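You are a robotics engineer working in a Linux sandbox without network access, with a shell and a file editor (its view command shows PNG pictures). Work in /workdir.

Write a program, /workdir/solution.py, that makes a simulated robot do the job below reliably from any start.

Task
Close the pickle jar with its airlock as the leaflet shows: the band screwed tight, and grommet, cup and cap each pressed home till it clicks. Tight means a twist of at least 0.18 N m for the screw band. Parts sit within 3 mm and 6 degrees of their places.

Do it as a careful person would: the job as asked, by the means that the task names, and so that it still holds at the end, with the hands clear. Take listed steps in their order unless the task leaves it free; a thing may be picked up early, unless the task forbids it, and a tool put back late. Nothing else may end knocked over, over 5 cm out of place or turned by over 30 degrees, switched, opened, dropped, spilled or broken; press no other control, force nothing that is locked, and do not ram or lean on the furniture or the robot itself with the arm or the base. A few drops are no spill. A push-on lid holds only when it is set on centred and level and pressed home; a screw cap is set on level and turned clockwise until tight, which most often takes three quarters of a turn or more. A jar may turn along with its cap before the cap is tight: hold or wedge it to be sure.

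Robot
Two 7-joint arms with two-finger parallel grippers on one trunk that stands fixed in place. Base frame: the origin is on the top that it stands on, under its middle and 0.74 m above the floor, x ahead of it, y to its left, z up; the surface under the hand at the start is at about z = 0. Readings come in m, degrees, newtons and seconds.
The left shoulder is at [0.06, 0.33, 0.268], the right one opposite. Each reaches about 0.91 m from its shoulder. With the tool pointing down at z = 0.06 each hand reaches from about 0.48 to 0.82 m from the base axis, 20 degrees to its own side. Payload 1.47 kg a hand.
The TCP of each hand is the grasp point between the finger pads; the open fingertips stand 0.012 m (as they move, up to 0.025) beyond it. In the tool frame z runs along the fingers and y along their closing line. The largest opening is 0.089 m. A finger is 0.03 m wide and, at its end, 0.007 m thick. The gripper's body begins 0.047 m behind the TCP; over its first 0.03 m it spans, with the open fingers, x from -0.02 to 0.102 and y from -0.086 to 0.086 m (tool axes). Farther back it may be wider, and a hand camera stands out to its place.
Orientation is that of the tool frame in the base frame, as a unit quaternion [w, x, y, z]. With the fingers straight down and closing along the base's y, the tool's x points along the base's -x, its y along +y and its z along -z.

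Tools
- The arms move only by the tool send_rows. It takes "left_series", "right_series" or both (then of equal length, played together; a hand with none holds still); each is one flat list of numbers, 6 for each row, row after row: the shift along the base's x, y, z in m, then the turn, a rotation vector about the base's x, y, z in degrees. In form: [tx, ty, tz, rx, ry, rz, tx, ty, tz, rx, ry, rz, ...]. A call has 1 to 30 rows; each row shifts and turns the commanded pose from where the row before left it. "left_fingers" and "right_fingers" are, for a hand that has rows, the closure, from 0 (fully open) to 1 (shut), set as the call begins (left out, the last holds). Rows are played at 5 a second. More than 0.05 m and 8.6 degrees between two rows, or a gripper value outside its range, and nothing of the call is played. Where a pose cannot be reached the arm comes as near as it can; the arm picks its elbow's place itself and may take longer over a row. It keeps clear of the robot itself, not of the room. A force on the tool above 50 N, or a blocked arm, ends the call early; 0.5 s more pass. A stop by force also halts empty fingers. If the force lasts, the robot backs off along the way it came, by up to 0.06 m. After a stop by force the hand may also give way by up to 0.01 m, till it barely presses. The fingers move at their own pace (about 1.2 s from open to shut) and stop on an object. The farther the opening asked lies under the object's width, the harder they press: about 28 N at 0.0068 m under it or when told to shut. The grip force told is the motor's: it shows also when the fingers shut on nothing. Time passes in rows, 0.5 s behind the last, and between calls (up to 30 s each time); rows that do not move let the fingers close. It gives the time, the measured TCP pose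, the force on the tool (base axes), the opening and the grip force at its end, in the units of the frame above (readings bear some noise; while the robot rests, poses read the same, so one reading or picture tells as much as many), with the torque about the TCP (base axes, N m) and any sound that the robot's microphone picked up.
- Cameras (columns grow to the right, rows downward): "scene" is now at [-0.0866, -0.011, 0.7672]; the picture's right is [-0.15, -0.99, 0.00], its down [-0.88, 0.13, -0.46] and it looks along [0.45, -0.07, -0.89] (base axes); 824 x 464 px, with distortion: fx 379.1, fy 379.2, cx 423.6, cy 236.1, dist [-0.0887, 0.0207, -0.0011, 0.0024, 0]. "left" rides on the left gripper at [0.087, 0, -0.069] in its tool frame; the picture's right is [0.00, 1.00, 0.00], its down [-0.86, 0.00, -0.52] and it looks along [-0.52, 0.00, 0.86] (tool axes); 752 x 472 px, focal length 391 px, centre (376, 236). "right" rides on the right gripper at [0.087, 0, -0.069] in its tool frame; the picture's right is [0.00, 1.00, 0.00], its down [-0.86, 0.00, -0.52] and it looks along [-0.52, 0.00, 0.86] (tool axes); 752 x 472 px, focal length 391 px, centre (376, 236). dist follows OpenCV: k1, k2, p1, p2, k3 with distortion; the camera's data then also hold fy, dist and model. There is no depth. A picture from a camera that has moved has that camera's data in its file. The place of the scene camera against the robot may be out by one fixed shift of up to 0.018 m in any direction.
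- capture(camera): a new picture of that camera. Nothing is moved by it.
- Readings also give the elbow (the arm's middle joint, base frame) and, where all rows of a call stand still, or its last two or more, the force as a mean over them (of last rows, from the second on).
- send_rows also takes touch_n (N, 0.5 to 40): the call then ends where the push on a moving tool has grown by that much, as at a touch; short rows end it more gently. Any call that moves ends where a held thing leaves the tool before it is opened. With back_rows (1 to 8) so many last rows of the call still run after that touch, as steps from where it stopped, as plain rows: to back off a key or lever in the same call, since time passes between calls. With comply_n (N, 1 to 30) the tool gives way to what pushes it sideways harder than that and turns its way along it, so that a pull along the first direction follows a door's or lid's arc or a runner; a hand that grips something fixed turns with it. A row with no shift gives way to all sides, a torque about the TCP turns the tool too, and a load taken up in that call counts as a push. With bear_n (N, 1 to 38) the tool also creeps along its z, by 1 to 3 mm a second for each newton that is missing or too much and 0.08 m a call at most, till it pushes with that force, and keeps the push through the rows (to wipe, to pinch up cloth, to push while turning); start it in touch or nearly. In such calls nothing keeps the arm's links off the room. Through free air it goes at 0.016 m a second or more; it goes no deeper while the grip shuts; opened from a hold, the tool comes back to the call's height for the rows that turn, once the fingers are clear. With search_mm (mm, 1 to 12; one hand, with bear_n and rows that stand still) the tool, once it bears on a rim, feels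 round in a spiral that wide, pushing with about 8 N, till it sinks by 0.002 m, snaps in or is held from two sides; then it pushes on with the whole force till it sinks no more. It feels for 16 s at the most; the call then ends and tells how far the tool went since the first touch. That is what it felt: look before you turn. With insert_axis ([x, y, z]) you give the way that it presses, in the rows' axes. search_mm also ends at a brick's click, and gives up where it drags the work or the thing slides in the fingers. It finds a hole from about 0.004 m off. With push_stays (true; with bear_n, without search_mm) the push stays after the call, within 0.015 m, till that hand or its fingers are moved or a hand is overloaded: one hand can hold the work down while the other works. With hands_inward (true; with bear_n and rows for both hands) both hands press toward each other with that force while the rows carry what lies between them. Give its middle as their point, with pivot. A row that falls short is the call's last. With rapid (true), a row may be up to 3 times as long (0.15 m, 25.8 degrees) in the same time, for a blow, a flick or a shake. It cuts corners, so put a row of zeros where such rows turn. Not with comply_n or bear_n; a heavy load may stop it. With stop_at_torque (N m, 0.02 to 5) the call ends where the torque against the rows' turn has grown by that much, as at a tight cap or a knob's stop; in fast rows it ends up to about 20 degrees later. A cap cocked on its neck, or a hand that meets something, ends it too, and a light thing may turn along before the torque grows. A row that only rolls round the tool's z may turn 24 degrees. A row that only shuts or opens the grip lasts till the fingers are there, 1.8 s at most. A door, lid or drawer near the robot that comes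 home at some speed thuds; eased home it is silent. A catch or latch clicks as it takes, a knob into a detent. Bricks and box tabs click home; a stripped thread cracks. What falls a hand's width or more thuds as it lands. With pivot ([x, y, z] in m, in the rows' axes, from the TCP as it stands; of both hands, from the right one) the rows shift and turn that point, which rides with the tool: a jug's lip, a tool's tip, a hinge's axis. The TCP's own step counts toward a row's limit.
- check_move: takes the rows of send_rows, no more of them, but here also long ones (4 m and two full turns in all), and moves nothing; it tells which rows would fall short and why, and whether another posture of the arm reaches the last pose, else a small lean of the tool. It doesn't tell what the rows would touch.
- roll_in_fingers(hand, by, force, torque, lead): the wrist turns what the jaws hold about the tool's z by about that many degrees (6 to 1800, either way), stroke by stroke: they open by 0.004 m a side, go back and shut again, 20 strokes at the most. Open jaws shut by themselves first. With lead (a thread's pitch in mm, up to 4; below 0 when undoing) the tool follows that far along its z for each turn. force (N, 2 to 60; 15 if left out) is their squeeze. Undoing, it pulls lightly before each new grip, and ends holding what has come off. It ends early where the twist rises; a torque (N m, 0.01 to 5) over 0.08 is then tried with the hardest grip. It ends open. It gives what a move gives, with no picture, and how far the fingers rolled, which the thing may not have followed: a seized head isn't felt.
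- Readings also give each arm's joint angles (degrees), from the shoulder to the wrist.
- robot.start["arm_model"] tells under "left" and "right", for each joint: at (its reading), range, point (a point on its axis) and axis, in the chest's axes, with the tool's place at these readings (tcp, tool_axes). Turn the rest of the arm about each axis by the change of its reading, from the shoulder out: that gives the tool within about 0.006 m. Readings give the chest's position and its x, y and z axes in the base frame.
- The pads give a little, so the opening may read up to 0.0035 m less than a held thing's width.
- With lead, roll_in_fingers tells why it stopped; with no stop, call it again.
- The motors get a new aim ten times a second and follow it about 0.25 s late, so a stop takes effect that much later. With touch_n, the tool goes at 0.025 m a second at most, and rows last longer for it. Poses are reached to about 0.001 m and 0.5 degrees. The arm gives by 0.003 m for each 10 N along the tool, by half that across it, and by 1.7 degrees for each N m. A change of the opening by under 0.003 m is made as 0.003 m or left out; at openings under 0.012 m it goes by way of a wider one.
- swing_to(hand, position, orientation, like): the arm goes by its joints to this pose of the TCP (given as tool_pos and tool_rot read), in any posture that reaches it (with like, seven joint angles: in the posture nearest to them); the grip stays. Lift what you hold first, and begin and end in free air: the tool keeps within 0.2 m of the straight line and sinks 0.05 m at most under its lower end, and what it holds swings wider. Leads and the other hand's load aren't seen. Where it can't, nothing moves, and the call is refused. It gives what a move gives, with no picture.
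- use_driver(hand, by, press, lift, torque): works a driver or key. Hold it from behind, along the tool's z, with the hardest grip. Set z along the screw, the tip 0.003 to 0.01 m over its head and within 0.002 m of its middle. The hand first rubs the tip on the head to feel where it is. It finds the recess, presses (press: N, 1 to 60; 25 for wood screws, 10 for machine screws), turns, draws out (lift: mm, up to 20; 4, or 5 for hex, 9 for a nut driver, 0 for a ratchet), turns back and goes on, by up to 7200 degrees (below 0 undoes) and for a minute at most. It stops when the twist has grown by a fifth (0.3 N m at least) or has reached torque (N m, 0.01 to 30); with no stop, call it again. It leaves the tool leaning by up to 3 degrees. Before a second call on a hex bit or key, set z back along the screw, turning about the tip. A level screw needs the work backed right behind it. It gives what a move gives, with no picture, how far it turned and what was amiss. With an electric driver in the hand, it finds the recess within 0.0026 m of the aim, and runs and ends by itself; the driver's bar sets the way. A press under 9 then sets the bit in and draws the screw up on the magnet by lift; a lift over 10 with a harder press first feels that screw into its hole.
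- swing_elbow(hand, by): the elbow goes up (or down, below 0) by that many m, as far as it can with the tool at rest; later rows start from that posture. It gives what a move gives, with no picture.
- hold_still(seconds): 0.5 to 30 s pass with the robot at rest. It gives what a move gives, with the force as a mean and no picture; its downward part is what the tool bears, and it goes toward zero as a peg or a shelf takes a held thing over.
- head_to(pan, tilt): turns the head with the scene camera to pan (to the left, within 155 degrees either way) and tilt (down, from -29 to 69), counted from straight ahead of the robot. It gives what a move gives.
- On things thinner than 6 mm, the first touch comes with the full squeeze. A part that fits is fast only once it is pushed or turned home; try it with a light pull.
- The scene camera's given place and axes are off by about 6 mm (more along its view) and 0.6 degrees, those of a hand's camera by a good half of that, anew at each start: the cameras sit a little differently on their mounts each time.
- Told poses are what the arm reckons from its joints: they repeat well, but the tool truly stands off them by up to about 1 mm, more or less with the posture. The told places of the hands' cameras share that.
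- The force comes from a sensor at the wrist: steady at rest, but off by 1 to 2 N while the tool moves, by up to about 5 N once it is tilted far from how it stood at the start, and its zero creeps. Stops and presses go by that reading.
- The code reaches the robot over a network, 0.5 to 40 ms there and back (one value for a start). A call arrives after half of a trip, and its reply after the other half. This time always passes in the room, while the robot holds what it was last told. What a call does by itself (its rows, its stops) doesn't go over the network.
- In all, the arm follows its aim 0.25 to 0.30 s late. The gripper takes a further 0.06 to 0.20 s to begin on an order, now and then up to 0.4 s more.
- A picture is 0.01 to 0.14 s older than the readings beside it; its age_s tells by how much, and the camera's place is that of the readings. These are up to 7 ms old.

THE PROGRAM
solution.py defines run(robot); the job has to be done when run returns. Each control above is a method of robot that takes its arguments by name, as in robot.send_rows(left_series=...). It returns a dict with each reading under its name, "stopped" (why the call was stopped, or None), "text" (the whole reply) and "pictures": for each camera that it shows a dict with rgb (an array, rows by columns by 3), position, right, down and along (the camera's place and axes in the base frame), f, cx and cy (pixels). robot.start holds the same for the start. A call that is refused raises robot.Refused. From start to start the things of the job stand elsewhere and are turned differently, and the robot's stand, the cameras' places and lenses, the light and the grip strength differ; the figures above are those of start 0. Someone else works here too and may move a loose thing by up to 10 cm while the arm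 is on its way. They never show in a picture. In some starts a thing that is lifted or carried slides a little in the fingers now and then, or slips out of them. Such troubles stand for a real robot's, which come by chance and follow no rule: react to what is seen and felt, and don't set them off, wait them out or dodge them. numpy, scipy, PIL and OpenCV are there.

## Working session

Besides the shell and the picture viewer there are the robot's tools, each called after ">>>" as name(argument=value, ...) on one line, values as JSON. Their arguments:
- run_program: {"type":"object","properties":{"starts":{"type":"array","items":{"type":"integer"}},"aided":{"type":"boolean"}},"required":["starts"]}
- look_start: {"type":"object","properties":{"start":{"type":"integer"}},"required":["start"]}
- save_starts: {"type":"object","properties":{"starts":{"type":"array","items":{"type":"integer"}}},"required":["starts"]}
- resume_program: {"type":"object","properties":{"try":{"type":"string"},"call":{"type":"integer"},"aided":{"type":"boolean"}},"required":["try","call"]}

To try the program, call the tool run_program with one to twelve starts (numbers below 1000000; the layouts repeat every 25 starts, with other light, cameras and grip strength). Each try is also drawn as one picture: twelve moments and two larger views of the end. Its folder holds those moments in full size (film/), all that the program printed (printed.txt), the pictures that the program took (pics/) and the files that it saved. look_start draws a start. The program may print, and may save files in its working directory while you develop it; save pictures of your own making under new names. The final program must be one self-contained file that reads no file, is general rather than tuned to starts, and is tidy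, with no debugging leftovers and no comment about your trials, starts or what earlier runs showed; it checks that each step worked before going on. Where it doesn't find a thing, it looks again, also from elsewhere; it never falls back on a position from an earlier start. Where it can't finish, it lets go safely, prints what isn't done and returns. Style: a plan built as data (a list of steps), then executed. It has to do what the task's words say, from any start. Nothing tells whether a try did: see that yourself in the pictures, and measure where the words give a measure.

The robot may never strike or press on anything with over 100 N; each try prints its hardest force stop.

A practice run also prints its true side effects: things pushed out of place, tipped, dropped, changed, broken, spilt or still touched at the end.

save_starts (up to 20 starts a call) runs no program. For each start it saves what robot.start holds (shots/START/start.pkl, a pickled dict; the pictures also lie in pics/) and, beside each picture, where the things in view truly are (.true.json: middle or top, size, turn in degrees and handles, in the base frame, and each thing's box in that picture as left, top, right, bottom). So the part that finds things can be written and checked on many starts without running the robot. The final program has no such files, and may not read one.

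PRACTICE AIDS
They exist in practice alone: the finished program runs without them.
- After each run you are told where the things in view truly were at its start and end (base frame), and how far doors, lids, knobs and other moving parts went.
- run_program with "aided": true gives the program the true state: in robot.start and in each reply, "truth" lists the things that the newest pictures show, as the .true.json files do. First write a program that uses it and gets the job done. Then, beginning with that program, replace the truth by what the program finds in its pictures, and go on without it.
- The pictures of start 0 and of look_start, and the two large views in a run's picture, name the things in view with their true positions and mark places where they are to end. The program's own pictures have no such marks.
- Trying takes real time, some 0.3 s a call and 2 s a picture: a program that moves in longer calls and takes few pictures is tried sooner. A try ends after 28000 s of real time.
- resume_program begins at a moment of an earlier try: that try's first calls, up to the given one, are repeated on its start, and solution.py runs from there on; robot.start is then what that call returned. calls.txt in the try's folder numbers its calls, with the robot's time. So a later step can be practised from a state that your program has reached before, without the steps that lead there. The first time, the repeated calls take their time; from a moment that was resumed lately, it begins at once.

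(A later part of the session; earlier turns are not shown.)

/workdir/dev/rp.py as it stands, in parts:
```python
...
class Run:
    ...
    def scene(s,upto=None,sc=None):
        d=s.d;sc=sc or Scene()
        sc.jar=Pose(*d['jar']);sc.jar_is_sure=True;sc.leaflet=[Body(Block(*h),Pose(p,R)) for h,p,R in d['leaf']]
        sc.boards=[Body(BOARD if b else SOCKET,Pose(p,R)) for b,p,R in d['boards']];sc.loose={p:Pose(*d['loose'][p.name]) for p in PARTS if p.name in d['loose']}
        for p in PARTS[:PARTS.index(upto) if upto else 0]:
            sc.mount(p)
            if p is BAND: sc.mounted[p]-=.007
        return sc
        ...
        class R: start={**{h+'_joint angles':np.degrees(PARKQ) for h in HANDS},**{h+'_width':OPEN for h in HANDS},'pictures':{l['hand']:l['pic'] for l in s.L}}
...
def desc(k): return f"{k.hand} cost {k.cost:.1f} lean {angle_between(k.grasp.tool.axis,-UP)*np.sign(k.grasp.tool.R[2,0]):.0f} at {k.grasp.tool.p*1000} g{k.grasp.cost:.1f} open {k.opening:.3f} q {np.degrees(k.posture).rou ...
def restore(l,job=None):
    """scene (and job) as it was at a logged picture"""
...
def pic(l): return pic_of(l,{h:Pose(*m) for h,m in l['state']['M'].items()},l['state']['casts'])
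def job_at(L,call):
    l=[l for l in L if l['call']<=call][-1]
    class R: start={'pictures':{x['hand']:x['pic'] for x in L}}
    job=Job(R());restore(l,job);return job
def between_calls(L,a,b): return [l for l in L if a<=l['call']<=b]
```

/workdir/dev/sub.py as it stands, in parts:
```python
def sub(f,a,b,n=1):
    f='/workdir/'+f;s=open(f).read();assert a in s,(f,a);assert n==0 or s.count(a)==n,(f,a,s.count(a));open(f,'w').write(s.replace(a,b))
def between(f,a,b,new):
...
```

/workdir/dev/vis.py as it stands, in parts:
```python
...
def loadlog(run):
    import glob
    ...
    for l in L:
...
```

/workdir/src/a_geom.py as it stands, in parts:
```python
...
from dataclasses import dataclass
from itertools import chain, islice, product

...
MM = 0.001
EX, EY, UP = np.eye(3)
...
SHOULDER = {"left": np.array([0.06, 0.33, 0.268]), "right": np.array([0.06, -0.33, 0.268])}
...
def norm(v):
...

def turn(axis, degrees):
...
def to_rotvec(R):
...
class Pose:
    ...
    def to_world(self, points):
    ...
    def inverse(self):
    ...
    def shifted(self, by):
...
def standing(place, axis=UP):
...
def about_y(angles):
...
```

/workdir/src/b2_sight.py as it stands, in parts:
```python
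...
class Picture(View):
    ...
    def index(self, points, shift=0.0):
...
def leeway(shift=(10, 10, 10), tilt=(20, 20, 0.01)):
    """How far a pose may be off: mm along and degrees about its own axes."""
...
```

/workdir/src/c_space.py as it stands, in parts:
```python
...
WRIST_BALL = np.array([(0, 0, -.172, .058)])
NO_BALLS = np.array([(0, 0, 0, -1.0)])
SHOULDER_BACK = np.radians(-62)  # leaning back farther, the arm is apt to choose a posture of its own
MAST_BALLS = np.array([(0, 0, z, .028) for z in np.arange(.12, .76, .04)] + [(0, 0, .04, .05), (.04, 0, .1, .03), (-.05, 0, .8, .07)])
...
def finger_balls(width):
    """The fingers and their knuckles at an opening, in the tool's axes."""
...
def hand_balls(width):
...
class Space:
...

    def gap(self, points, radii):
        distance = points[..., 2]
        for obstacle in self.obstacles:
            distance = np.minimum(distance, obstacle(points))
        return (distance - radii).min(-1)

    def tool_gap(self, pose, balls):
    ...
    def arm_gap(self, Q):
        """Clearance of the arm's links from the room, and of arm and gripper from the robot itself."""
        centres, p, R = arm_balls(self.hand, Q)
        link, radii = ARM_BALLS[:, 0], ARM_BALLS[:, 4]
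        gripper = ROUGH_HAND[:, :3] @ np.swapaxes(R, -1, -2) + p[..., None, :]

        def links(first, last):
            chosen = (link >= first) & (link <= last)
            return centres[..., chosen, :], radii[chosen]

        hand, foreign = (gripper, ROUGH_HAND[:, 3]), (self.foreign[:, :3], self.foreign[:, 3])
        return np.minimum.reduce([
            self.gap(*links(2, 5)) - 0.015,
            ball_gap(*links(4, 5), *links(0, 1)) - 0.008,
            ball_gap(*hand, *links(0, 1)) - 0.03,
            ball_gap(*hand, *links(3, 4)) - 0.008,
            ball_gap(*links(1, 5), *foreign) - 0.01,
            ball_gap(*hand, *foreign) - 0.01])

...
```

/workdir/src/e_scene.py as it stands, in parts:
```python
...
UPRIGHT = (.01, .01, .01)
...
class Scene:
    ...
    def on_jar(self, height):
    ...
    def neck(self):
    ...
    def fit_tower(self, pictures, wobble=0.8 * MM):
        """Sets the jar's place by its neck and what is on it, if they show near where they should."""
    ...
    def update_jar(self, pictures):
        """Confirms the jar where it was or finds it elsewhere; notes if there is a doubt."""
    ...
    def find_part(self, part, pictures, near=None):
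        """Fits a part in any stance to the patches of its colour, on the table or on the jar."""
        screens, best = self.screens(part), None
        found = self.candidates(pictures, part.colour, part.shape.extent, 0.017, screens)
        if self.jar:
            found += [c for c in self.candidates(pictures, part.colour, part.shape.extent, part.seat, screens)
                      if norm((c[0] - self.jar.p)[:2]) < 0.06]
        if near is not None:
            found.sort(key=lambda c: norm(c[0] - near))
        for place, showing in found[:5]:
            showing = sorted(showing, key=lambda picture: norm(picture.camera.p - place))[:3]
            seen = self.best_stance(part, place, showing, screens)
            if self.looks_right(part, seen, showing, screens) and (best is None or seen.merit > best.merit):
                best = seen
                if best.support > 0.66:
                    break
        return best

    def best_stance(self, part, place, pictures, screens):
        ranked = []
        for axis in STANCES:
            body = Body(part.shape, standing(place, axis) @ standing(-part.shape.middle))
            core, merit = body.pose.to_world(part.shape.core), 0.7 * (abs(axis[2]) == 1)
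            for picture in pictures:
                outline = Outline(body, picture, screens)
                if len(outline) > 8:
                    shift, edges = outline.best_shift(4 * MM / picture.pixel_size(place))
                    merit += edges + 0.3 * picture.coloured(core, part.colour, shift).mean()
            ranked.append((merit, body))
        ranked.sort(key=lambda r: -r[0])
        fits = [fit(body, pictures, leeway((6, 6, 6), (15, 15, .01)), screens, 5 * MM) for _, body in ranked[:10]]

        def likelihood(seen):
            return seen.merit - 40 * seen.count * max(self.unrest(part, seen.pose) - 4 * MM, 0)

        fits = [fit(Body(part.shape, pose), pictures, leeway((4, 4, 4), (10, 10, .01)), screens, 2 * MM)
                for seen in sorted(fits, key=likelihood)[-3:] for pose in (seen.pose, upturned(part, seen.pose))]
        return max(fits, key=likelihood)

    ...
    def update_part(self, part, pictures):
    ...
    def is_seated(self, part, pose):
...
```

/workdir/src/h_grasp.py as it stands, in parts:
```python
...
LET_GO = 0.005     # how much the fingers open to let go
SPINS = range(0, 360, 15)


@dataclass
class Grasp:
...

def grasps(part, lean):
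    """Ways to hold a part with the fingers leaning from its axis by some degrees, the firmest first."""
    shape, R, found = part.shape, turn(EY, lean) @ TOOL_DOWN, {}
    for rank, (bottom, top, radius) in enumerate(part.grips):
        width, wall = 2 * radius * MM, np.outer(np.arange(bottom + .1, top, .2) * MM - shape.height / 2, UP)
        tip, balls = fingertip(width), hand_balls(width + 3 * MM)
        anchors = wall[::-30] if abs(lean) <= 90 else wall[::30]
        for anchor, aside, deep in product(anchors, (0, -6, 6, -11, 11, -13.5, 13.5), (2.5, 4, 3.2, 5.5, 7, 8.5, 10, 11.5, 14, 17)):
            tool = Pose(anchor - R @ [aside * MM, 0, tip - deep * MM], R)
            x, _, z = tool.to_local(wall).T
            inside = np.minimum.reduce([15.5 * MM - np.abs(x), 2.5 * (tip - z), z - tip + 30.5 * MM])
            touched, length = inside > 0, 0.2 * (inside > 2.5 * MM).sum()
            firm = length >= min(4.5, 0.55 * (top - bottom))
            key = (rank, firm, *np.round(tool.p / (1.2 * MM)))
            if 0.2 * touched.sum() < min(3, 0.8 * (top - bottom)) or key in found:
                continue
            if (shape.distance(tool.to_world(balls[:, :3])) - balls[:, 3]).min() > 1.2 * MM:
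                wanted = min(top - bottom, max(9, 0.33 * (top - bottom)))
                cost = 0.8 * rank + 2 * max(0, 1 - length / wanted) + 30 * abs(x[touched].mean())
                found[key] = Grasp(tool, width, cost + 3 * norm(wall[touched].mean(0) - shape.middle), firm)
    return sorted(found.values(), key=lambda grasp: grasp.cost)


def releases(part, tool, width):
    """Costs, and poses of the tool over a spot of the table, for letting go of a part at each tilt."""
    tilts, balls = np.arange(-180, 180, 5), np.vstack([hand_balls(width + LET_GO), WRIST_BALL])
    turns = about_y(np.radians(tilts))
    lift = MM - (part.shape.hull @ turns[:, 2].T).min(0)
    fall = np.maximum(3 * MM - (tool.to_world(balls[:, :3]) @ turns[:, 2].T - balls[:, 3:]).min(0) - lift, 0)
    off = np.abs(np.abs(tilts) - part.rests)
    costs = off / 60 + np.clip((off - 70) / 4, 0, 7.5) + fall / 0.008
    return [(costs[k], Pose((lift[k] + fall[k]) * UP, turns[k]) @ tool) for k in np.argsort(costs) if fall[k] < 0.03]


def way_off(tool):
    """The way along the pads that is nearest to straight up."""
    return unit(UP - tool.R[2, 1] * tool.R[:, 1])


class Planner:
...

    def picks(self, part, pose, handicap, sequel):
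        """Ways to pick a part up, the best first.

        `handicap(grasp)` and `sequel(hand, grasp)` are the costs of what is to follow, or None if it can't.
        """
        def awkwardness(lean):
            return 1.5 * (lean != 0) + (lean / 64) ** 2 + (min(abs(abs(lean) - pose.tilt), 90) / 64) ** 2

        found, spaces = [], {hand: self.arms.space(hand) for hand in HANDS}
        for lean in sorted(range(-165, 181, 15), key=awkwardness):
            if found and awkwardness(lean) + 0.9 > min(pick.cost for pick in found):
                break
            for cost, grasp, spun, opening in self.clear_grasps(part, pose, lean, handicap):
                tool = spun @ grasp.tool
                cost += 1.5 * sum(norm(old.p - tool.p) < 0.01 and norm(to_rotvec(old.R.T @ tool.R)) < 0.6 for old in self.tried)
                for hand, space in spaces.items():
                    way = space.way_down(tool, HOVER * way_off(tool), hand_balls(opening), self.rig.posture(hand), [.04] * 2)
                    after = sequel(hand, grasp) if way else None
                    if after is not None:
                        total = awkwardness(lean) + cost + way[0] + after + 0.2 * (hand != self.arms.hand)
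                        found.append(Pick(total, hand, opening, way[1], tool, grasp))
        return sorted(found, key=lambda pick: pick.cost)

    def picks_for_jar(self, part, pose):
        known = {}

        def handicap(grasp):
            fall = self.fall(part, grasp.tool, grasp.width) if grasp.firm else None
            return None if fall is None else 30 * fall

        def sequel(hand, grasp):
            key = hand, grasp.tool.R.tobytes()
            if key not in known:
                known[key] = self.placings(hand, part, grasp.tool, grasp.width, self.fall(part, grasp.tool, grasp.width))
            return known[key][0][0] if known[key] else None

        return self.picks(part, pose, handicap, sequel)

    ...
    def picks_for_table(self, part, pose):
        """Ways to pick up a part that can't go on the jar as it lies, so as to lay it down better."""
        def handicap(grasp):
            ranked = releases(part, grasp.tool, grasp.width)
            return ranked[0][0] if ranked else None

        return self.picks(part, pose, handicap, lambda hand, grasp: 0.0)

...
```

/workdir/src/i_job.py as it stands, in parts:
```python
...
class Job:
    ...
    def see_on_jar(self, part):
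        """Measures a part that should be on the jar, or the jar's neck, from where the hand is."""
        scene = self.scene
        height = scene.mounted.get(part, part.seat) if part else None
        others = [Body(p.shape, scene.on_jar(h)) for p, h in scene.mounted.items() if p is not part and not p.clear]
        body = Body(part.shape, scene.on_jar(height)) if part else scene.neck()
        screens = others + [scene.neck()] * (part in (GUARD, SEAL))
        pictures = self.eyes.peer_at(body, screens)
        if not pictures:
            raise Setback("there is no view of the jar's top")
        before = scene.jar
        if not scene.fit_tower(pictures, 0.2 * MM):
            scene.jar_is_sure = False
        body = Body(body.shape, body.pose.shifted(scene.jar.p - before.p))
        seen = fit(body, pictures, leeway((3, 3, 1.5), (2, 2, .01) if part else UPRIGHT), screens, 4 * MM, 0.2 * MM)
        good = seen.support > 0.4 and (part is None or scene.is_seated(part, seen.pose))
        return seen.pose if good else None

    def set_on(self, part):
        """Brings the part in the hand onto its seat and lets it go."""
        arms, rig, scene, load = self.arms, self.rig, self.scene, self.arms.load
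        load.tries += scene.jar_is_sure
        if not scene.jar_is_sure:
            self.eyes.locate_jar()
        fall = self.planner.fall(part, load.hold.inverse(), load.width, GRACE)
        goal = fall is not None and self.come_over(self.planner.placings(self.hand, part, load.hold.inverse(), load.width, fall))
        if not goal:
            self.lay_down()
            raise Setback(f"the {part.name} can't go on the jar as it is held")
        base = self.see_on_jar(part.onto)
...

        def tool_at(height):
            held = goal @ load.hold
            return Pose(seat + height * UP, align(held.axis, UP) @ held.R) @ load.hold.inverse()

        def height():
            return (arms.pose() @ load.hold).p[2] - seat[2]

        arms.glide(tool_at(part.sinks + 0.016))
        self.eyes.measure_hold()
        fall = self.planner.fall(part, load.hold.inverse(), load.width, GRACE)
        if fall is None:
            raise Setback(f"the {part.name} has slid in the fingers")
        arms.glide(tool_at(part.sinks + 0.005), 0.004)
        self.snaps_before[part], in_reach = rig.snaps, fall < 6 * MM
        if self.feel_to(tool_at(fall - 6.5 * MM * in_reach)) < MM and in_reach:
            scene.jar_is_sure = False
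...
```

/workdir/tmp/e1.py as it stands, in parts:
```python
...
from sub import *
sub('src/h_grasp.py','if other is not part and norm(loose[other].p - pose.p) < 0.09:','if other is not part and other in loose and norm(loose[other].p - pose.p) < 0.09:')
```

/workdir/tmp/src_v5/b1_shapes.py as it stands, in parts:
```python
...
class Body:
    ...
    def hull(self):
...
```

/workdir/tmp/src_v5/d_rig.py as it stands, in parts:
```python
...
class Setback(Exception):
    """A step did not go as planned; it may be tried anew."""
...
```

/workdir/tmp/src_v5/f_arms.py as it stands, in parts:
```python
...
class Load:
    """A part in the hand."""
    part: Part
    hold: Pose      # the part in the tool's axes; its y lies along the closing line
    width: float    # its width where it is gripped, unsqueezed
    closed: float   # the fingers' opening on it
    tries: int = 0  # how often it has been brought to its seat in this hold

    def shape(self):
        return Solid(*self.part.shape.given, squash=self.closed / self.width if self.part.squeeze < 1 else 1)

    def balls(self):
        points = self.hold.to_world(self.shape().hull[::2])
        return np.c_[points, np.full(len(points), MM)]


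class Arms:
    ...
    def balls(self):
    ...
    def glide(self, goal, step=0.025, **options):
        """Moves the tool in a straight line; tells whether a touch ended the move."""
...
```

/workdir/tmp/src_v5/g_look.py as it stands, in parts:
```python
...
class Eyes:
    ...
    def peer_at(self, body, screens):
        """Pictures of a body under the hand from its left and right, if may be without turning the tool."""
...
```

```bash
cd /workdir/runs; sed -n '/== mount seal cpu 75/,$p' 038_start1007/log.txt | cut -c1-200 | head -75
```

```text
[200|402] == mount seal cpu 75
[202|404]     swing_to None stopped (right hand): the held thing left the tool; the commanded pose is now the measured one
[203|406] Setback while trying to set the seal on: the seal has slipped out of the fingers
[205|409] == mount seal cpu 75
[226|446] survey jar [ 205.1 -142.5] sure True err [ 0.1 -0.5] yaw -92.0 [] 3 {'left': 0.92, 'right': 0.95}
[233|471] LOCATE seal [201.2 293.3   3.8] err [53.2 -6.7 -0.2] tilt 180/0
[233|471]  NO PICKS
[233|471]  picks 45 3s left cost 16.6 lean 150 at [ -0.9  -0.  -29.1] w 0.039 open 0.057 q [ 28. -38.   1. 160.  -8.  88. -15.]
[237|485]  hover [200.9 293.8   3.8] tilt 180 sup 0.65 n 399
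[239|492]  felt, left 0.4
[242|496]  hold True err [-0.1 -1.   0.7] tilt 180/178 in tool [15.1  0.2 24.9] sup 0.43 n 317 slid 0.48
[245|508]  felt, left 0.7
[247|511]  laid [359.8 239.3  38.9] tilt 80
[247|511] == mount seal cpu 98
[261|538] LOCATE seal [323.6 222.6   3.8] err [-0.4 -0.4 -0.2] tilt 180/180
[261|538]  NO PICKS
[261|538]  picks 249 5s left cost 16.5 lean 150 at [ -0.9  -0.  -29.1] w 0.039 open 0.057 q [ 14.  -7.   1. 135.   8.  82.  12.]
[265|555]  hover err [-1.1 -0.5 -0.1] tilt 180/180 sup 0.66 n 442
[267|562]  felt, left 0.1
[269|565] Setback while trying to set the seal on: the fingers missed the seal
[270|567] == mount seal cpu 111
[282|589] LOCATE seal [301.2 175.1   3.8] err [ 0.2  0.1 -0.2] tilt 180/180
[282|589]  NO PICKS
[282|589]  picks 251 6s left cost 16.6 lean 150 at [ -0.9  -0.  -29.1] w 0.039 open 0.057 q [ 36.  -6.   0. 133.  -4.  83.  -7.]
[285|605]  hover err [-0.2  0.3 -0.2] tilt 180/180 sup 0.65 n 446
[287|612]  felt, left 0.7
[290|616]  hold True err [ 0.1 -0.6  0.7] tilt 180/178 in tool [15.4 -0.2 24.5] sup 0.46 n 316 slid 0.47
[295|629]  felt, left 0.1
[297|633]  laid [360.  240.   38.6] tilt 80
[297|633] == mount seal cpu 126
[312|661] LOCATE seal [333.6 229.1   3.8] err [-0.4  0.1 -0.2] tilt 180/180
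[312|661]  NO PICKS
[312|661]  picks 238 6s left cost 16.4 lean 150 at [ -0.9  -0.  -29.1] w 0.039 open 0.057 q [ 18.  -6.  -3. 133.   7.  82.  12.]
[316|677]  hover err [-0.9  0.  -0.1] tilt 180/180 sup 0.70 n 446
[318|684]  felt, left 0.7
[321|687]  hold True err [-0.2 -0.3  0.2] tilt 180/180 in tool [15.   0.  23.8] sup 0.57 n 313 slid 0.58
[325|702]  felt, left 0.6
[327|705]  laid [359.7 240.   39.6] tilt 80
[327|705] == mount seal cpu 140
[342|734] LOCATE seal [339.9 223.    3.8] err [  6.9  -6.  -56.2] tilt 180/180
[342|734]  NO PICKS
[342|734]  picks 236 6s left cost 16.6 lean 150 at [ -0.9  -0.  -29.1] w 0.039 open 0.057 q [  4. -14.   1. 142.  23.  73.  38.]
[346|752]  hover [339.7 222.4   3.9] tilt 180 sup 0.68 n 449
[348|759]  felt, left 0.5
[351|762]  hold True err [-0.1 -0.5  0.8] tilt 180/180 in tool [14.7 -0.3 24.1] sup 0.42 n 327 slid 0.44
[355|777]  felt, left 0.4
[357|780]  laid [359.6 240.   39.8] tilt 80
[357|780] == mount seal cpu 155
[371|809] LOCATE seal [336.5 232.3   3.8] err [ -2.5   9.3 -55.2] tilt 180/180
[371|809]  NO PICKS
[371|809]  picks 237 6s left cost 16.5 lean 150 at [ -0.9  -0.  -29.1] w 0.039 open 0.057 q [ 29.  -9.   1. 136. -14.  79. -23.]
[375|826]  hover [336.1 232.3   3.8] tilt 180 sup 0.64 n 443
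[377|833]  felt, left 0.9
[380|836]  hold True err [-0.  -0.5  0.1] tilt 180/179 in tool [14.8 -0.1 24.3] sup 0.47 n 334 slid 0.48
[383|849]  felt, left 0.8
[385|852]  laid [359.6 239.5  39.6] tilt 80
[388|858] Not done: set the seal on; set the lid on; set the band on; screw the band tight; set the grommet on; press the grommet home; set the cup on; press the cup home; set the bell on; set the cap
```

```bash
cd /workdir/runs; for d in 037_* 038_*; do grep -h "DROP\| laid\|LOCATE" $d/log.txt | grep -A1 " laid" | grep -v "^--" | sed 's/^\[[0-9|]*\]//' | paste - - | cut -c1-150 | sed "s/^/${d#03} /"; done | head -70
```

```text
8_start1000   laid [ 299.7 -100.    31.5] tilt 90	 LOCATE seal [311.6 -79.4   3.8] err [-0.4 -0.4 -0.2] tilt 0/0
8_start1001   laid [319.9 119.9  32.7] tilt 75	 LOCATE band [268.7 107.   27.3] err [ 0.7 -0.  -0.7] tilt 90/90
8_start1004   laid [360.  -40.1  29.6] tilt 75	 LOCATE cap [343.  -72.7   6.3] err [-0.   0.3 -0.7] tilt 180/180
8_start1004   laid [360.5 -40.1  30.7] tilt 75	
8_start1006   laid [459.9 220.5  18.9] tilt 20	 LOCATE bell [468.2 227.   15.2] err [ 0.2  0.  -0.8] tilt 0/0
8_start1007   laid [440.5 259.8  31. ] tilt 70	 LOCATE seal [459.8 254.4   3.9] err [-0.2  0.4 -0.1] tilt 180/180
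8_start1007   laid [440.2 259.9  31.3] tilt 85	 LOCATE seal [469.7 261.7   4. ] err [-0.3 -0.3 -0. ] tilt 180/180
8_start1007   laid [359.8 239.3  38.9] tilt 80	 LOCATE seal [323.6 222.6   3.8] err [-0.4 -0.4 -0.2] tilt 180/180
8_start1007   laid [360.  240.   38.6] tilt 80	 LOCATE seal [333.6 229.1   3.8] err [-0.4  0.1 -0.2] tilt 180/180
8_start1007   laid [359.7 240.   39.6] tilt 80	 LOCATE seal [339.9 223.    3.8] err [  6.9  -6.  -56.2] tilt 180/180
8_start1007   laid [359.6 240.   39.8] tilt 80	 LOCATE seal [336.5 232.3   3.8] err [ -2.5   9.3 -55.2] tilt 180/180
8_start1007   laid [359.6 239.5  39.6] tilt 80	
8_start1009   laid [380.3 200.1  30. ] tilt 75	 LOCATE guard [371.2 194.6   9.7] err [-0.8 -0.4 -1.3] tilt 132/130
8_start1009   laid [380.2 199.7  22.7] tilt 50	 LOCATE guard [393.  188.7  10.6] err [ 0.  -0.3 -0.4] tilt 0/0
8_start1014   laid [400.  259.4  23.2] tilt 70	 LOCATE guard [380.  249.   10.5] err [ 0.  -0.  -0.5] tilt 0/0
8_start1014   laid [400.6 260.   23.3] tilt 110	 LOCATE lid [412.3 288.4   9. ] err [-0.7 -0.6 -0. ] tilt 180/180
8_start1014   laid [400.1 259.9  28.7] tilt 75	 LOCATE lid [384.3 237.9   8.9] err [-0.7 -0.1 -0.1] tilt 0/0
8_start1014   laid [320.5  79.7  12.3] tilt 45	 LOCATE grommet [317.4  77.9  10.1] err [-0.6 -0.1  0.1] tilt 66/64
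8_start1014   laid [319.9  79.1  12. ] tilt 50	 LOCATE grommet [317.5  77.2   9.7] err [-0.5 -0.8 -0.3] tilt 65/64
8_start1014   laid [400.  259.8  11. ] tilt 0	 LOCATE grommet [399.3 259.    8.4] err [-0.7  0.  -0.6] tilt 0/0
8_start1018   laid [380.  260.3  12. ] tilt 0	 LOCATE guard [379.7 259.9  10.5] err [-0.3 -0.1 -0.5] tilt 0/0
8_start1018   laid [480.  260.2  29. ] tilt 70	 LOCATE band [534.5 268.8   8.3] err [255.5 515.8 -62.7] tilt 180/164
8_start1018   laid [220.2 359.7  32.3] tilt 75	 LOCATE band [182.2 357.1   8.3] err [ 0.2  0.1 -0.7] tilt 180/180
8_start1018   laid [378.8 259.9  30. ] tilt 70	 LOCATE band [347.8 243.1   8.3] err [-0.2  0.1 -0.7] tilt 180/180
8_start1018   laid [339.8 339.9  32. ] tilt 75	 LOCATE band [295.  337.8   8.3] err [-0.   0.8 -0.7] tilt 180/180
8_start1018   laid [219.6 360.4  32.6] tilt 75	 LOCATE band [174.5 355.6   8.3] err [-0.5  0.6 -0.7] tilt 180/180
8_start1018   laid [220.6 360.   31. ] tilt 75	 LOCATE band [184.2 363.7   8.4] err [ 0.2  0.7 -0.6] tilt 180/180
8_start1018   laid [340.4 339.7  29.5] tilt 70	 LOCATE band [326.4 300.7   8.3] err [ 0.4  0.7 -0.7] tilt 180/180
8_start1018   laid [339.5 339.9  32.3] tilt 75	 LOCATE band [335.1 360.6  27.4] err [ 0.1  0.6 -0.6] tilt 90/90
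8_start1021   laid [459.6 220.   29.9] tilt 70	 LOCATE cap [462.3 181.5  22.2] err [ 0.3 -0.5  0.2] tilt 90/90
8_start1022   laid [380.   80.    5.4] tilt 0	 LOCATE seal [379.2  79.5   3.8] err [-0.8 -0.5 -0.2] tilt 0/0
```

```bash
cd /workdir; sed -n 1,110p src/b1_shapes.py
```

```text
# ----------------------------------------------------------------------------------------------
# Shapes: each tells its distance from points, what it hides, and which edges it shows to an eye
# ----------------------------------------------------------------------------------------------
def box_distance(points, half, rounding=0.0):
    d = np.abs(points) - (np.asarray(half) - rounding)
    return norm(np.maximum(d, 0)) + np.minimum(d.max(-1), 0) - rounding


def span_between(start, step, low, high):
    """The shares of a step between which a coordinate lies within two bounds."""
    step = np.where(np.abs(step) < 1e-9, 1e-9, step)
    a, b = (low - start) / step, (high - start) / step
    return np.maximum(np.minimum(a, b), 0), np.minimum(np.maximum(a, b), 1)


def points_along(segments, spacing):
    """Evenly spaced points on straight segments, and their directions."""
    points, directions = [np.zeros((0, 3))], [np.zeros((0, 3))]
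    for a, b in segments:
        count = int(np.clip(norm(b - a) / spacing, 1, 60))
        points.append(a + (b - a) * ((np.arange(count) + 0.5) / count)[:, None])
        directions.append(np.tile(unit(b - a), (count, 1)))
    return np.vstack(points), np.vstack(directions)


class Solid:
    """A body of revolution about z, made of tubes: inner radius, outer radius, bottom and top in mm.

    Its origin is halfway up. `squash` scales it along y, as a soft part is between the fingers.
    """

    def __init__(self, *tubes, squash=1.0):
        self.given, self.scale = tubes, np.array([1, squash, 1])
        self.tubes = np.array(tubes, float) * MM
        self.height, self.radius = self.tubes[:, 3].max(), self.tubes[:, 1].max()
        self.tubes[:, 2:] -= self.height / 2
        filled = {(r, z): self.filled_quarters(r, z) for r in np.unique(self.tubes[:, :2])
                  for z in np.unique(self.tubes[:, 2:]) if r > 0}
        ridges = np.array([corner for corner, count in filled.items() if count == 1])
        self.creases = [corner for corner, count in filled.items()
                        if count == 1 or count == 3 and norm(ridges - corner).min() > 1.5 * MM]
        levels = np.unique(self.tubes[:, 2:])
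        self.walls = [(self.tubes[(self.tubes[:, 2] <= a) & (self.tubes[:, 3] >= b), 1].max(), a, b)
                      for a, b in zip(levels, levels[1:]) if b - a > 1.5 * MM]
        ring = np.array([heading(a) for a in range(0, 360, 15)])
        self.hull = np.vstack([ring * tube[1] + UP * z for tube in self.tubes for z in tube[2:]]) * self.scale
        self.core = np.vstack([ring * (max(inner, outer / 3) + outer) / 2 + UP * (bottom + top) / 2
                               for inner, outer, bottom, top in self.tubes]) * self.scale
        self.middle = np.average([(a + b) / 2 for _, a, b in self.walls],
                                 weights=[r * r * (b - a) for r, a, b in self.walls]) * UP
        self.extent = max(2 * self.radius, self.height)

    def filled_quarters(self, r, z):
        around = [(r + dr, 0, z + dz) for dr in (-2e-5, 2e-5) for dz in (-2e-5, 2e-5)]
        return int((self.distance(np.array(around)) < 0).sum())

    def distance(self, points):
        r, z = norm(points[..., :2] / self.scale[:2])[..., None], points[..., 2:]
        inner, outer, bottom, top = self.tubes.T
        dr, dz = np.maximum(np.where(inner > 0, inner - r, -1), r - outer), np.maximum(bottom - z, z - top)
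        return (np.hypot(np.maximum(dr, 0), np.maximum(dz, 0)) + np.minimum(np.maximum(dr, dz), 0)).min(-1)

    def hides(self, points, eye, margin):
        start, step = points / self.scale, (eye - points) / self.scale
        nearest = -(start[:, :2] * step[:, :2]).sum(1) / ((step[:, :2] ** 2).sum(1) + 1e-12)
        hidden = np.zeros(len(points), bool)
        for inner, outer, bottom, top in self.tubes:
            a, b = span_between(start[:, 2], step[:, 2], bottom - margin, top + margin)
            ra, rb, least = (norm(start[:, :2] + s[:, None] * step[:, :2]) for s in (a, b, np.clip(nearest, a, b)))
            hidden |= (a < b) & (least < outer + margin) & (np.maximum(ra, rb) > inner - margin)
        return hidden

    def edges(self, eye, spacing):
        flat = (eye / self.scale)[:2]
        bearing, sides = np.degrees(np.arctan2(flat[1], flat[0])), []
        for r, bottom, top in self.walls:
            if norm(flat) > r:
                for sign in (-1, 1):
                    side = r * heading(bearing + sign * np.degrees(np.arccos(r / norm(flat))))
                    sides.append((side + bottom * UP, side + top * UP))
        points, directions = ([part] for part in points_along(sides, spacing))
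        for r, z in self.creases:
            a = np.linspace(0, 2 * np.pi, int(np.clip(2 * np.pi * r / spacing, 16, 120)), endpoint=False)
            points.append(np.c_[r * np.cos(a), r * np.sin(a), z + 0 * a])
            directions.append(np.c_[-np.sin(a), np.cos(a), 0 * a])
        points, directions = np.vstack(points) * self.scale, np.vstack(directions) * self.scale
        seen = ~self.hides(points, eye, -0.15 * MM)
        return points[seen], directions[seen]


class Block:
    """A box about its origin; it shows the edges of its top."""

    def __init__(self, *size):
        self.half = np.array(size) / 2
        self.hull = self.half * [(x, y, z) for z in (1, -1) for x, y in ((1, 1), (1, -1), (-1, -1), (-1, 1))]

    def distance(self, points):
        return box_distance(points, self.half)

    def hides(self, points, eye, margin):
        a, b = span_between(points, eye - points, -self.half - margin, self.half + margin)
        return a.max(1) < b.min(1)

    def edges(self, eye, spacing):
        return points_along(zip(self.hull[:4], np.roll(self.hull[:4], 1, 0)), spacing)
```

```bash
cd /workdir; cp -r src tmp/src_v6; python3 - <<'EOF'
import sys;sys.path.insert(0,'dev')
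from sub import *
between('src/h_grasp.py','def releases(','def way_off(','''@lru_cache
def stances(part):
    """For a part set on the table at each tilt: how high it then stands, what its coming to rest from there
    costs, how much of a fall would upset that rest, and by how many degrees the tilt may be off."""
    lifts = -(part.shape.hull @ TILTED[:, 2].T).min(0)
    heights, rest = lifts + TILTED[:, 2] @ part.shape.middle, np.arange(len(TILTS))
    for _ in TILTS:
        near = (rest + [[0], [-1], [1]]) % len(TILTS)
        rest = np.choose(heights[near].argmin(0), near)
    elsewhere = rest[:, None] != rest
    brink = elsewhere & ~(np.roll(elsewhere, 1, 1) & np.roll(elsewhere, -1, 1))
    barriers = np.maximum(np.where(brink, heights, np.inf).min(1) - heights[rest], 0.5 * MM)
    margins = np.where(elsewhere, np.abs((TILTS[:, None] - TILTS + 180) % 360 - 180), 180).min(1)
    costs = ((np.abs(TILTS[rest]) - part.rests) / 50) ** 2 + 1.5 * (heights - heights[rest]) / barriers
    return lifts, costs + 0.3 * np.maximum(15 - margins, 0), barriers, margins


def releases(part, tool, width):
    """Costs, and poses of the tool over a spot of the table, for letting go of a part at each tilt."""
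    (lifts, costs, barriers, margins), balls = stances(part), np.vstack([hand_balls(width + LET_GO), WRIST_BALL])
    fall = np.maximum(3 * MM - (tool.to_world(balls[:, :3]) @ TILTED[:, 2].T - balls[:, 3:]).min(0) - lifts, 0)
    costs = costs + 1.5 * fall / barriers + fall / 0.01 + 3 * (margins < 35) * np.minimum(fall / 0.002, 1)
    return [(costs[k], Pose((lifts[k] + fall[k] - MM) * UP, TILTED[k]) @ tool) for k in np.argsort(costs) if fall[k] < 0.03]


''')
sub('src/h_grasp.py','SPINS = range(0, 360, 15)\n','SPINS = range(0, 360, 15)\nTILTS = np.arange(-180, 180, 5)\nTILTED = about_y(np.radians(TILTS))\n')
sub('src/a_geom.py','from itertools','from functools import lru_cache\nfrom itertools')
sub('src/h_grasp.py','def grasps(part, lean):','@lru_cache(None)\ndef grasps(part, lean):')
# keep-off columns
sub('src/c_space.py','''    def gap(self, points, radii):
        distance = points[..., 2]
        for obstacle in self.obstacles:
            distance = np.minimum(distance, obstacle(points))
        return (distance - radii).min(-1)
''','''    def gap(self, points, radii, fence=FENCE):
        """Clearance of some balls from the table, the obstacles and a fence round each arm's column."""
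        distance = points[..., 2]
        for obstacle in self.obstacles:
            distance = np.minimum(distance, obstacle(points))
        if fence:
            aside = np.hypot(points[..., 0] - SHOULDER["left"][0], np.abs(points[..., 1]) - SHOULDER["left"][1])
            distance = np.minimum(distance, np.maximum(aside - fence, points[..., 2] - 0.34))
        return (distance - radii).min(-1)
''')
sub('src/c_space.py','self.gap(*links(2, 5)) - 0.015','self.gap(*links(2, 5), fence=0) - 0.015')
sub('src/c_space.py','SHOULDER_BACK =','FENCE = 0.084                    # the robot keeps a hand this far from the axes of the arms\' columns\nSHOULDER_BACK =')
# lean limit, tried picks
sub('src/h_grasp.py','def picks(self, part, pose, handicap, sequel):','def picks(self, part, pose, leans, handicap, sequel):')
sub('src/h_grasp.py','sorted(range(-165, 181, 15), key=awkwardness)','sorted(leans, key=awkwardness)')
sub('src/h_grasp.py','self.picks(part, pose, handicap, sequel)','self.picks(part, pose, range(-90, 91, 15), handicap, sequel)')
sub('src/h_grasp.py','self.picks(part, pose, handicap, lambda','self.picks(part, pose, range(-165, 181, 15), handicap, lambda')
sub('src/h_grasp.py','''                cost += 1.5 * sum(norm(old.p - tool.p) < 0.01 and norm(to_rotvec(old.R.T @ tool.R)) < 0.6 for old in self.tried)
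                for hand, space in spaces.items():
''','''                tries = sum(norm(old.p - tool.p) < 0.01 and norm(to_rotvec(old.R.T @ tool.R)) < 0.6 for old in self.tried)
                for hand, space in spaces.items() if tries < 3 else ():
''')
sub('src/h_grasp.py','total = awkwardness(lean) + cost + way[0]','total = awkwardness(lean) + cost + 1.5 * tries + way[0]')
EOF
cd dev; cat > t27.py <<'EOF'
from rp import *
import time,sys
for p in PARTS:
    l,c,b,m=stances(p);print(p.name,' '.join(f'{t}:{x:.1f}/{y*1000:.0f}' for t,x,y in list(zip(TILTS,c,b))[36::2]+[(180,c[0],b[0])]))
L=loadlog('038_start1007');job=job_at(L,262)
for p,tilt in [(p,180) for p in PARTS if p is not CUP]+[(GUARD,130),(LID,115),(GROMMET,64),(BAND,90),(CAP,90),(BELL,90)]:
    pose=standing([.32,.22,0],turn(EX,tilt)@UP);pose=pose.shifted(-Body(p.shape,pose).hull()[:,2].min()*UP)
    job=job_at(L,262);job.scene.loose.pop(SEAL,None);job.scene.loose[p]=pose;job.scene.mounted={q:q.seat for q in PARTS[:PARTS.index(p)]}
    t=time.time();a=job.planner.picks_for_jar(p,pose);t1=time.time()-t
    if a: print(p.name,tilt,'JAR %.0fs'%t1,desc(a[0]));continue
    a=job.planner.picks_for_table(p,pose);k=a[0];c,held=releases(p,k.grasp.tool,k.grasp.width)[0];pp=held@k.grasp.tool.inverse()
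    print(p.name,tilt,'%.0fs %.0fs'%(t1,time.time()-t),desc(k),'w',k.grasp.width,'release %.1f tilt %.0f fall %.1f'%(c,pp.tilt,Body(p.shape,pp).hull()[:,2].min()*1000))
EOF
OMP_NUM_THREADS=1 python3 t27.py
```

```text
guard 0:0.0/15 10:0.3/15 20:0.6/15 30:0.9/15 40:1.1/15 50:1.3/15 60:1.4/15 70:3.0/15 80:13.2/3 90:9.9/3 100:9.5/3 110:8.8/3 120:7.8/3 130:6.8/3 140:7.5/3 150:8.0/3 160:11.3/3 170:15.7/1 180:13.0/1
seal 0:0.0/20 10:0.2/20 20:0.5/20 30:0.7/20 40:0.9/20 50:1.0/20 60:1.2/20 70:1.3/20 80:1.4/20 90:3.0/20 100:17.5/21 110:14.4/21 120:14.3/21 130:14.2/21 140:14.0/21 150:13.8/21 160:13.5/21 170:13.3/21 180:13.0/21
lid 0:0.0/17 10:0.2/17 20:0.5/17 30:0.7/17 40:0.9/17 50:1.2/17 60:1.3/17 70:1.5/17 80:4.5/17 90:15.9/14 100:14.4/14 110:14.3/14 120:14.1/14 130:13.8/14 140:13.6/14 150:13.5/14 160:13.4/14 170:13.2/14 180:13.0/14
band 0:0.0/20 10:0.3/20 20:0.7/20 30:0.9/20 40:1.2/20 50:1.3/20 60:1.4/20 70:4.5/20 80:6.0/1 90:3.2/1 100:6.0/1 110:17.5/20 120:14.4/20 130:14.3/20 140:14.1/20 150:13.9/20 160:13.6/20 170:13.3/20 180:13.0/20
grommet 0:0.0/2 10:0.8/2 20:1.3/2 30:4.5/2 40:6.3/1 50:3.6/1 60:1.4/1 70:4.1/1 80:6.9/0 90:3.2/0 100:6.1/0 110:9.3/0 120:17.5/7 130:14.4/7 140:14.3/7 150:14.1/7 160:13.8/7 170:13.4/7 180:13.0/7
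cup 0:4.7/0 10:6.0/12 20:2.9/12 30:2.6/12 40:2.1/12 50:1.5/12 60:1.1/12 70:0.8/12 80:0.5/12 90:0.0/12 100:0.5/12 110:0.9/12 120:1.2/12 130:1.4/12 140:4.5/12 150:6.2/6 160:4.4/6 170:3.9/6 180:3.2/6
bell 0:0.0/3 10:0.7/3 20:1.2/3 30:4.5/3 40:6.2/8 50:4.6/8 60:4.4/8 70:4.1/8 80:3.7/8 90:3.2/8 100:3.7/8 110:4.1/8 120:4.4/8 130:4.6/8 140:6.2/8 150:17.4/3 160:14.2/3 170:13.7/3 180:13.0/3
cap 0:0.0/17 10:0.3/17 20:0.6/17 30:0.9/17 40:1.1/17 50:1.3/17 60:1.4/17 70:4.5/17 80:6.2/1 90:3.2/1 100:6.2/1 110:17.5/16 120:14.4/16 130:14.3/16 140:14.1/16 150:13.9/16 160:13.6/16 170:13.3/16 180:13.0/16
guard 180 0s 8s left cost 13.9 lean -120 at [-17.3  -0.  -20.4] g0.9 open 0.057 q [ -16.   14.   16.  122.   23.   99. -157.] w 0.0391 release 6.8 tilt 130 fall -1.0
seal 180 0s 6s left cost 14.5 lean -135 at [ -5.6  -0.  -28.5] g3.2 open 0.057 q [  -7.   -0.   10.  132.   23.   88. -156.] w 0.0386 release 4.5 tilt 95 fall -1.0
lid 180 0s 7s left cost 11.8 lean -120 at [-14.6  -0.  -20. ] g1.0 open 0.066 q [ -16.   14.   16.  123.   23.   98. -157.] w 0.048 release 4.5 tilt 80 fall -1.0
band 180 0s 8s left cost 9.9 lean -120 at [-11.1  -0.  -21.7] g0.5 open 0.073 q [ -16.   13.   16.  123.   23.   98. -157.] w 0.0548 release 3.2 tilt 90 fall -1.0
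grommet 180 0s 8s left cost 14.7 lean 150 at [ 16.1  -0.  -24.1] g2.3 open 0.032 q [ 28.  -7.   6. 135. -12.  80. -21.] w 0.0136 release 4.8 tilt 95 fall -1.0
bell 180 0s 12s left cost 9.8 lean -120 at [-18.5  -0.  -18.9] g0.0 open 0.039 q [ -16.   14.   15.  122.   23.   99. -157.] w 0.0207 release 3.5 tilt 95 fall -0.8
cap 180 0s 8s left cost 10.6 lean -120 at [-13.8  -0.  -21.3] g0.9 open 0.062 q [ -16.   14.   16.  123.   23.   98. -157.] w 0.0441 release 3.2 tilt 90 fall -1.0
guard 130 0s 3s left cost 6.4 lean -75 at [-22.3  -0.   -7.8] g1.0 open 0.057 q [ 61.   3. -10. 133. -31.  91. 154.] w 0.0391 release 1.2 tilt 45 fall -1.0
lid 115 JAR 1s left cost 5.6 lean 90 at [22.3  0.  16.3] g1.1 open 0.044 q [ 33. -18.   8. 145. -18.  70. -41.]
grommet 64 JAR 0s left cost 2.1 lean 0 at [-11.    0.   24.1] g0.4 open 0.041 q [ 68.  12. -14. 128. -31.  97. 155.]
band 90 JAR 1s left cost 3.4 lean -45 at [-12.6   0.   14.8] g0.0 open 0.073 q [ 41.   4.   2. 127. -23.  91. 135.]
cap 90 JAR 1s left cost 3.3 lean 45 at [18.5 -0.   9.2] g0.2 open 0.062 q [ 39.   4.   3. 127. -24.  91. -45.]
bell 90 JAR 17s left cost 4.8 lean 75 at [20.2  0.  20.5] g0.2 open 0.039 q [ 21. -25.  13. 151.  -8.  62. -53.]
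```

```bash
cd /workdir/dev; cat > t28.py <<'EOF'
from rp import *
for p in (SEAL,GROMMET,GUARD):
  pose=standing([.32,.22,0],-UP);pose=pose.shifted(-Body(p.shape,pose).hull()[:,2].min()*UP)
  for lean in (-105,-120,-135,135,150):
    out=[]
    for g in grasps(p,lean):
        t=pose@g.tool;B=np.vstack([hand_balls(g.width+.018),WRIST_BALL,finger_balls(g.width*p.squeeze)]);z=(t.to_world(B[:,:3])[:,2]-B[:,3]).min()
        r=releases(p,g.tool,g.width)
        if z>.0005 and r: out.append((round(g.cost+r[0][0],1),round(z*1000,1),round(g.width*1000),round((r[0][1]@g.tool.inverse()).tilt)))
    print(p.name,lean,sorted(out)[:5])
EOF
OMP_NUM_THREADS=1 python3 t28.py
```

```text
seal -105 []
seal -120 []
seal -135 [(np.float64(7.7), np.float64(2.7), 39, 95), (np.float64(7.7), np.float64(3.8), 39, 95)]
seal 135 []
seal 150 [(np.float64(8.9), np.float64(3.7), 39, 85)]
grommet -105 []
grommet -120 [(np.float64(8.9), np.float64(3.4), 23, 105), (np.float64(9.7), np.float64(10.0), 14, 105), (np.float64(9.7), np.float64(10.8), 14, 105), (np.float64(9.7), np.float64(11.5), 14, 100), (np.float64(10.0), np.float64(2.6), 23, 105)]
grommet -135 [(np.float64(11.9), np.float64(11.9), 14, 110), (np.float64(13.7), np.float64(10.8), 14, 115), (np.float64(13.9), np.float64(3.7), 23, 115), (np.float64(14.5), np.float64(12.6), 14, 115), (np.float64(14.5), np.float64(13.6), 14, 115)]
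grommet 135 [(np.float64(11.9), np.float64(5.4), 14, 110), (np.float64(13.7), np.float64(4.4), 14, 115), (np.float64(14.5), np.float64(6.1), 14, 115), (np.float64(14.5), np.float64(7.2), 14, 115), (np.float64(16.2), np.float64(4.0), 14, 180)]
grommet 150 [(np.float64(5.7), np.float64(0.9), 14, 90), (np.float64(5.9), np.float64(1.5), 14, 90), (np.float64(7.1), np.float64(3.4), 14, 95), (np.float64(7.3), np.float64(4.0), 14, 95), (np.float64(11.2), np.float64(7.0), 14, 105)]
guard -105 []
guard -120 [(np.float64(5.5), np.float64(1.0), 39, 75), (np.float64(7.7), np.float64(1.7), 39, 130), (np.float64(7.7), np.float64(2.4), 39, 130), (np.float64(7.7), np.float64(3.2), 39, 130), (np.float64(7.7), np.float64(3.9), 39, 130)]
guard -135 [(np.float64(7.7), np.float64(1.9), 39, 130), (np.float64(7.7), np.float64(2.9), 39, 130), (np.float64(7.7), np.float64(4.0), 39, 130), (np.float64(7.7), np.float64(5.1), 39, 130), (np.float64(7.7), np.float64(6.1), 39, 130)]
guard 135 [(np.float64(3.9), np.float64(0.7), 39, 70), (np.float64(4.4), np.float64(1.2), 39, 70), (np.float64(7.8), np.float64(1.2), 39, 130), (np.float64(7.8), np.float64(2.2), 39, 130), (np.float64(7.8), np.float64(3.3), 39, 130)]
guard 150 [(np.float64(7.7), np.float64(4.6), 39, 130), (np.float64(7.7), np.float64(5.9), 39, 130), (np.float64(7.7), np.float64(7.2), 39, 130), (np.float64(7.7), np.float64(8.5), 39, 130), (np.float64(7.7), np.float64(9.8), 39, 130)]
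```

```bash
cd /workdir/runs; head -50 038_start1015/log.txt | cut -c1-220
```

```text
[0|0] == survey cpu 0
[22|42] survey jar [192.2 102.1] sure True err [-0.8  0.1] yaw -88.0 [] 3 {'left': 0.91, 'right': 0.96}
[26|64] locate_jar jar [192.8 101.8] sure True err [-0.2 -0.2] yaw -88.0
[26|64] == mount guard cpu 17
[30|69] LOCATE guard [217.2 213.4  20.5] err [ 0.2  0.4 -0.5] tilt 0/0
[30|69]  picks 24 1s right cost 0.8 lean 0 at [ 0.   0.  24.4] w 0.012 open 0.030 q [ 67.  21.   8.  98.  -3.  61. -14.]
[34|77]  hover err [ 0.2 -0.4 -0.5] tilt 0/0 sup 0.72 n 173
[36|84]  felt, left 0.8
[39|87]  hold True err [-0.1 -0.1  0.7] tilt 2/0 in tool [-0.4 -0.1 23.2] sup 0.58 n 174 slid 0.65
[42|90]    rows {'right_fingers': 0.7997750281214848} p [207.8 170.  195. ] F [0.3, 0.0, 0.1] Mz -0.02 w 0.0175 thud 
[43|92] DROP guard f 0.4 a -14
[44|94] Setback while trying to set the guard on: the guard has slipped out of the fingers
[45|95] == mount guard cpu 20
[57|116] LOCATE guard [202.2 179.7  15.4] err [ 0.2 -0.3 -0.6] tilt 17/19
[57|116]  picks 4 1s right cost 3.5 lean -30 at [-9.7  0.  26.3] w 0.012 open 0.030 q [ 77.  24.  -1.  92.  -3.  76. -15.]
[61|127]  hover err [ 0.6 -0.8 -0.8] tilt 18/19 sup 0.64 n 173
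[63|134]  felt, left 1.0
[66|138]  hold True err [ 0.  -0.9 -0.3] tilt 18/19 in tool [ 4.1 -0.2 26.3] sup 0.48 n 168 slid 0.53
[73|145]  see None True err [-0.1  0.5 58.5] tilt 0/0 off [0.  0.  0.2] sup 0.73 n 653 tower sup 0.73 n 655
[75|146]  hold True err [ 0.  -0.6 -0.1] tilt 0/1 in tool [ 4.1 -0.1 26.4] sup 0.55 n 163 slid 0.58
[77|147]    rows {'touch_n': 3.5} p [197.5 110.6 173.6] F [-0.4, -0.8, 0.5] Mz -0.01 w 0.012  10 (right hand): the force on the tool changed by as much as was asked
[78|150]    rows {'touch_n': 3.5} p [197.6 110.6 173.7] F [-0.2, -0.7, 0.6] Mz -0.01 w 0.012   4 (right hand): the force on the tool changed by as much as was asked
[78|151]  felt, left 10.9
[79|151]    rows {'bear_n': 8, 'search_mm': 3} p [196.3 108.3 154.1] F [-1.2, -1.7, 0.0] Mz -0.03 w 0.012  row 5 (right hand): it sank and bears again, or is held from two sides
[87|162]  see guard False err [-0.2 -0.8 -1.6] tilt 2/0 off [-1.1 -2.4 -1.6] sup 0.60 n 302 tower sup 0.42 n 832
[87|162] Setback while trying to set the guard on: the guard is not seen on its seat
[87|162] == mount guard cpu 27
[92|167] LOCATE guard [192.8 101.7 128.4] err [0.8 0.7 1.4] tilt 177/0
[92|167]  NO PICKS
[92|167]  NO PICKS
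[92|167] RAKE 0
[92|167] Setback while trying to set the guard on: no hand can get at the guard
[92|167] == mount guard cpu 50
[98|197] LOCATE guard [192.1 102.5 127.4] err [0.1 1.5 0.4] tilt 178/0
[98|197]  NO PICKS
[98|197]  NO PICKS
[98|197] RAKE 0
[98|197] Setback while trying to set the guard on: no hand can get at the guard
[98|197] == mount guard cpu 72
[105|229] LOCATE guard [192.7 101.6 128. ] err [0.7 0.6 1. ] tilt 178/0
[105|229]  NO PICKS
[105|229]  NO PICKS
[105|229] RAKE 0
[105|229] Setback while trying to set the guard on: no hand can get at the guard
[105|229] == mount guard cpu 92
[112|257] LOCATE guard [193.3 102.6 129. ] err [1.3 1.6 2. ] tilt 178/0
[112|257]  NO PICKS
[112|257]  NO PICKS
[112|257] RAKE 0
[112|257] Setback while trying to set the guard on: no hand can get at the guard
```

```bash
cd /workdir; python3 - <<'EOF'
import sys;sys.path.insert(0,'dev')
from sub import *
sub('src/e_scene.py','''            seen = self.best_stance(part, place, showing, screens)
''','''            seen = self.best_stance(part, place, showing, screens)
            if self.jar and norm((seen.pose.p - self.jar.p)[:2]) < 0.008:
                seated = self.fit_on_jar(part, showing)
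                if seated.support > seen.support - 0.1 and self.is_seated(part, seated.pose):
                    seen = seated
''')
sub('src/e_scene.py','''    def best_stance(self''','''    def on_seat(self, part):
        """A part on its seat, or with None the jar's neck, and the bodies that hide some of it there."""
        others = [Body(p.shape, self.on_jar(height)) for p, height in self.mounted.items() if p is not part and not p.clear]
        body = Body(part.shape, self.on_jar(self.mounted.get(part, part.seat))) if part else self.neck()
        return body, others + [self.neck()] * (part in (GUARD, SEAL))

    def fit_on_jar(self, part, pictures):
        body, screens = self.on_seat(part)
        return fit(body, pictures, leeway((3, 3, 1.5), (2, 2, .01) if part else UPRIGHT), screens, 4 * MM, 0.2 * MM)

    def best_stance(self''')
between('src/i_job.py','        height = scene.mounted.get(part, part.seat) if part else None','        good = seen.support','''        pictures = self.eyes.peer_at(*scene.on_seat(part))
        if not pictures:
            raise Setback("there is no view of the jar's top")
        if not scene.fit_tower(pictures, 0.2 * MM):
            scene.jar_is_sure = False
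        seen = scene.fit_on_jar(part, pictures)
''')
sub('src/i_job.py','load.tries += scene.jar_is_sure','load.tries += 1 if scene.jar_is_sure else 0.5')
sub('src/f_arms.py','    tries: int = 0  # how','    tries: float = 0  # how')
sub('src/i_job.py','arms.glide(tool_at(part.sinks + 0.016))','arms.glide(tool_at(part.sinks + 0.022))')
sub('src/h_grasp.py','(0, -6, 6, -11, 11, -13.5, 13.5)','(0, -6, 6, -11, 11, -12.5, 12.5, -13.5, 13.5)')
EOF
cd dev; cat > t29.py <<'EOF'
from rp import *
L=loadlog('038_start1015')
for a,b in ((88,92),(93,98),(99,105),(106,112)):
    E=between_calls(L,a,b);sc=restore(E[-1]);P=[pic(l) for l in E];sc.update_jar(P)
    s=sc.fit_on_jar(GUARD,P);b_=sc.best_stance(GUARD,sc.on_jar(.127).p,P,sc.screens(GUARD));f=sc.find_part(GUARD,P)
    print(len(P),'seated',s.support,s.count,(s.pose.p-sc.on_jar(.127).p)*1000,s.pose.tilt,'best',b_.support,b_.pose.tilt,'found',f.pose.tilt);sc.update_part(GUARD,P);print(sc.is_seated(GUARD,sc.loose[GUARD]))
EOF
OMP_NUM_THREADS=1 python3 t29.py;OMP_NUM_THREADS=1 python3 t28.py | head -3
```

```text
2 seated 0.5475203182037075 75 [-0.4 -0.5 -1.3] 0.5962525325686752 best 0.6567966724289759 176.51482969780818 found 176.56109491788573
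False
3 seated 0.6526455195732721 140 [-0.6 -0.8 -1.4] 0.9614578991832716 best 0.6509429527894935 176.88934525858875 found 0.9614578991832813
True
3 seated 0.5590244187089907 121 [-0.6 -0.6 -1.2] 0.7362132426098248 best 0.6239934583044784 176.95371924161745 found 0.7362132426098168
True
3 seated 0.5777421056632219 129 [-0.5 -0.7 -0.8] 1.3993463937758366 best 0.6375557194766349 177.33149358887772 found 1.3993463937758366
True
seal -105 []
seal -120 [(np.float64(4.4), np.float64(3.2), 39, 80)]
seal -135 [(np.float64(7.4), np.float64(3.1), 39, 95), (np.float64(7.7), np.float64(2.7), 39, 95), (np.float64(7.7), np.float64(3.8), 39, 95)]
```

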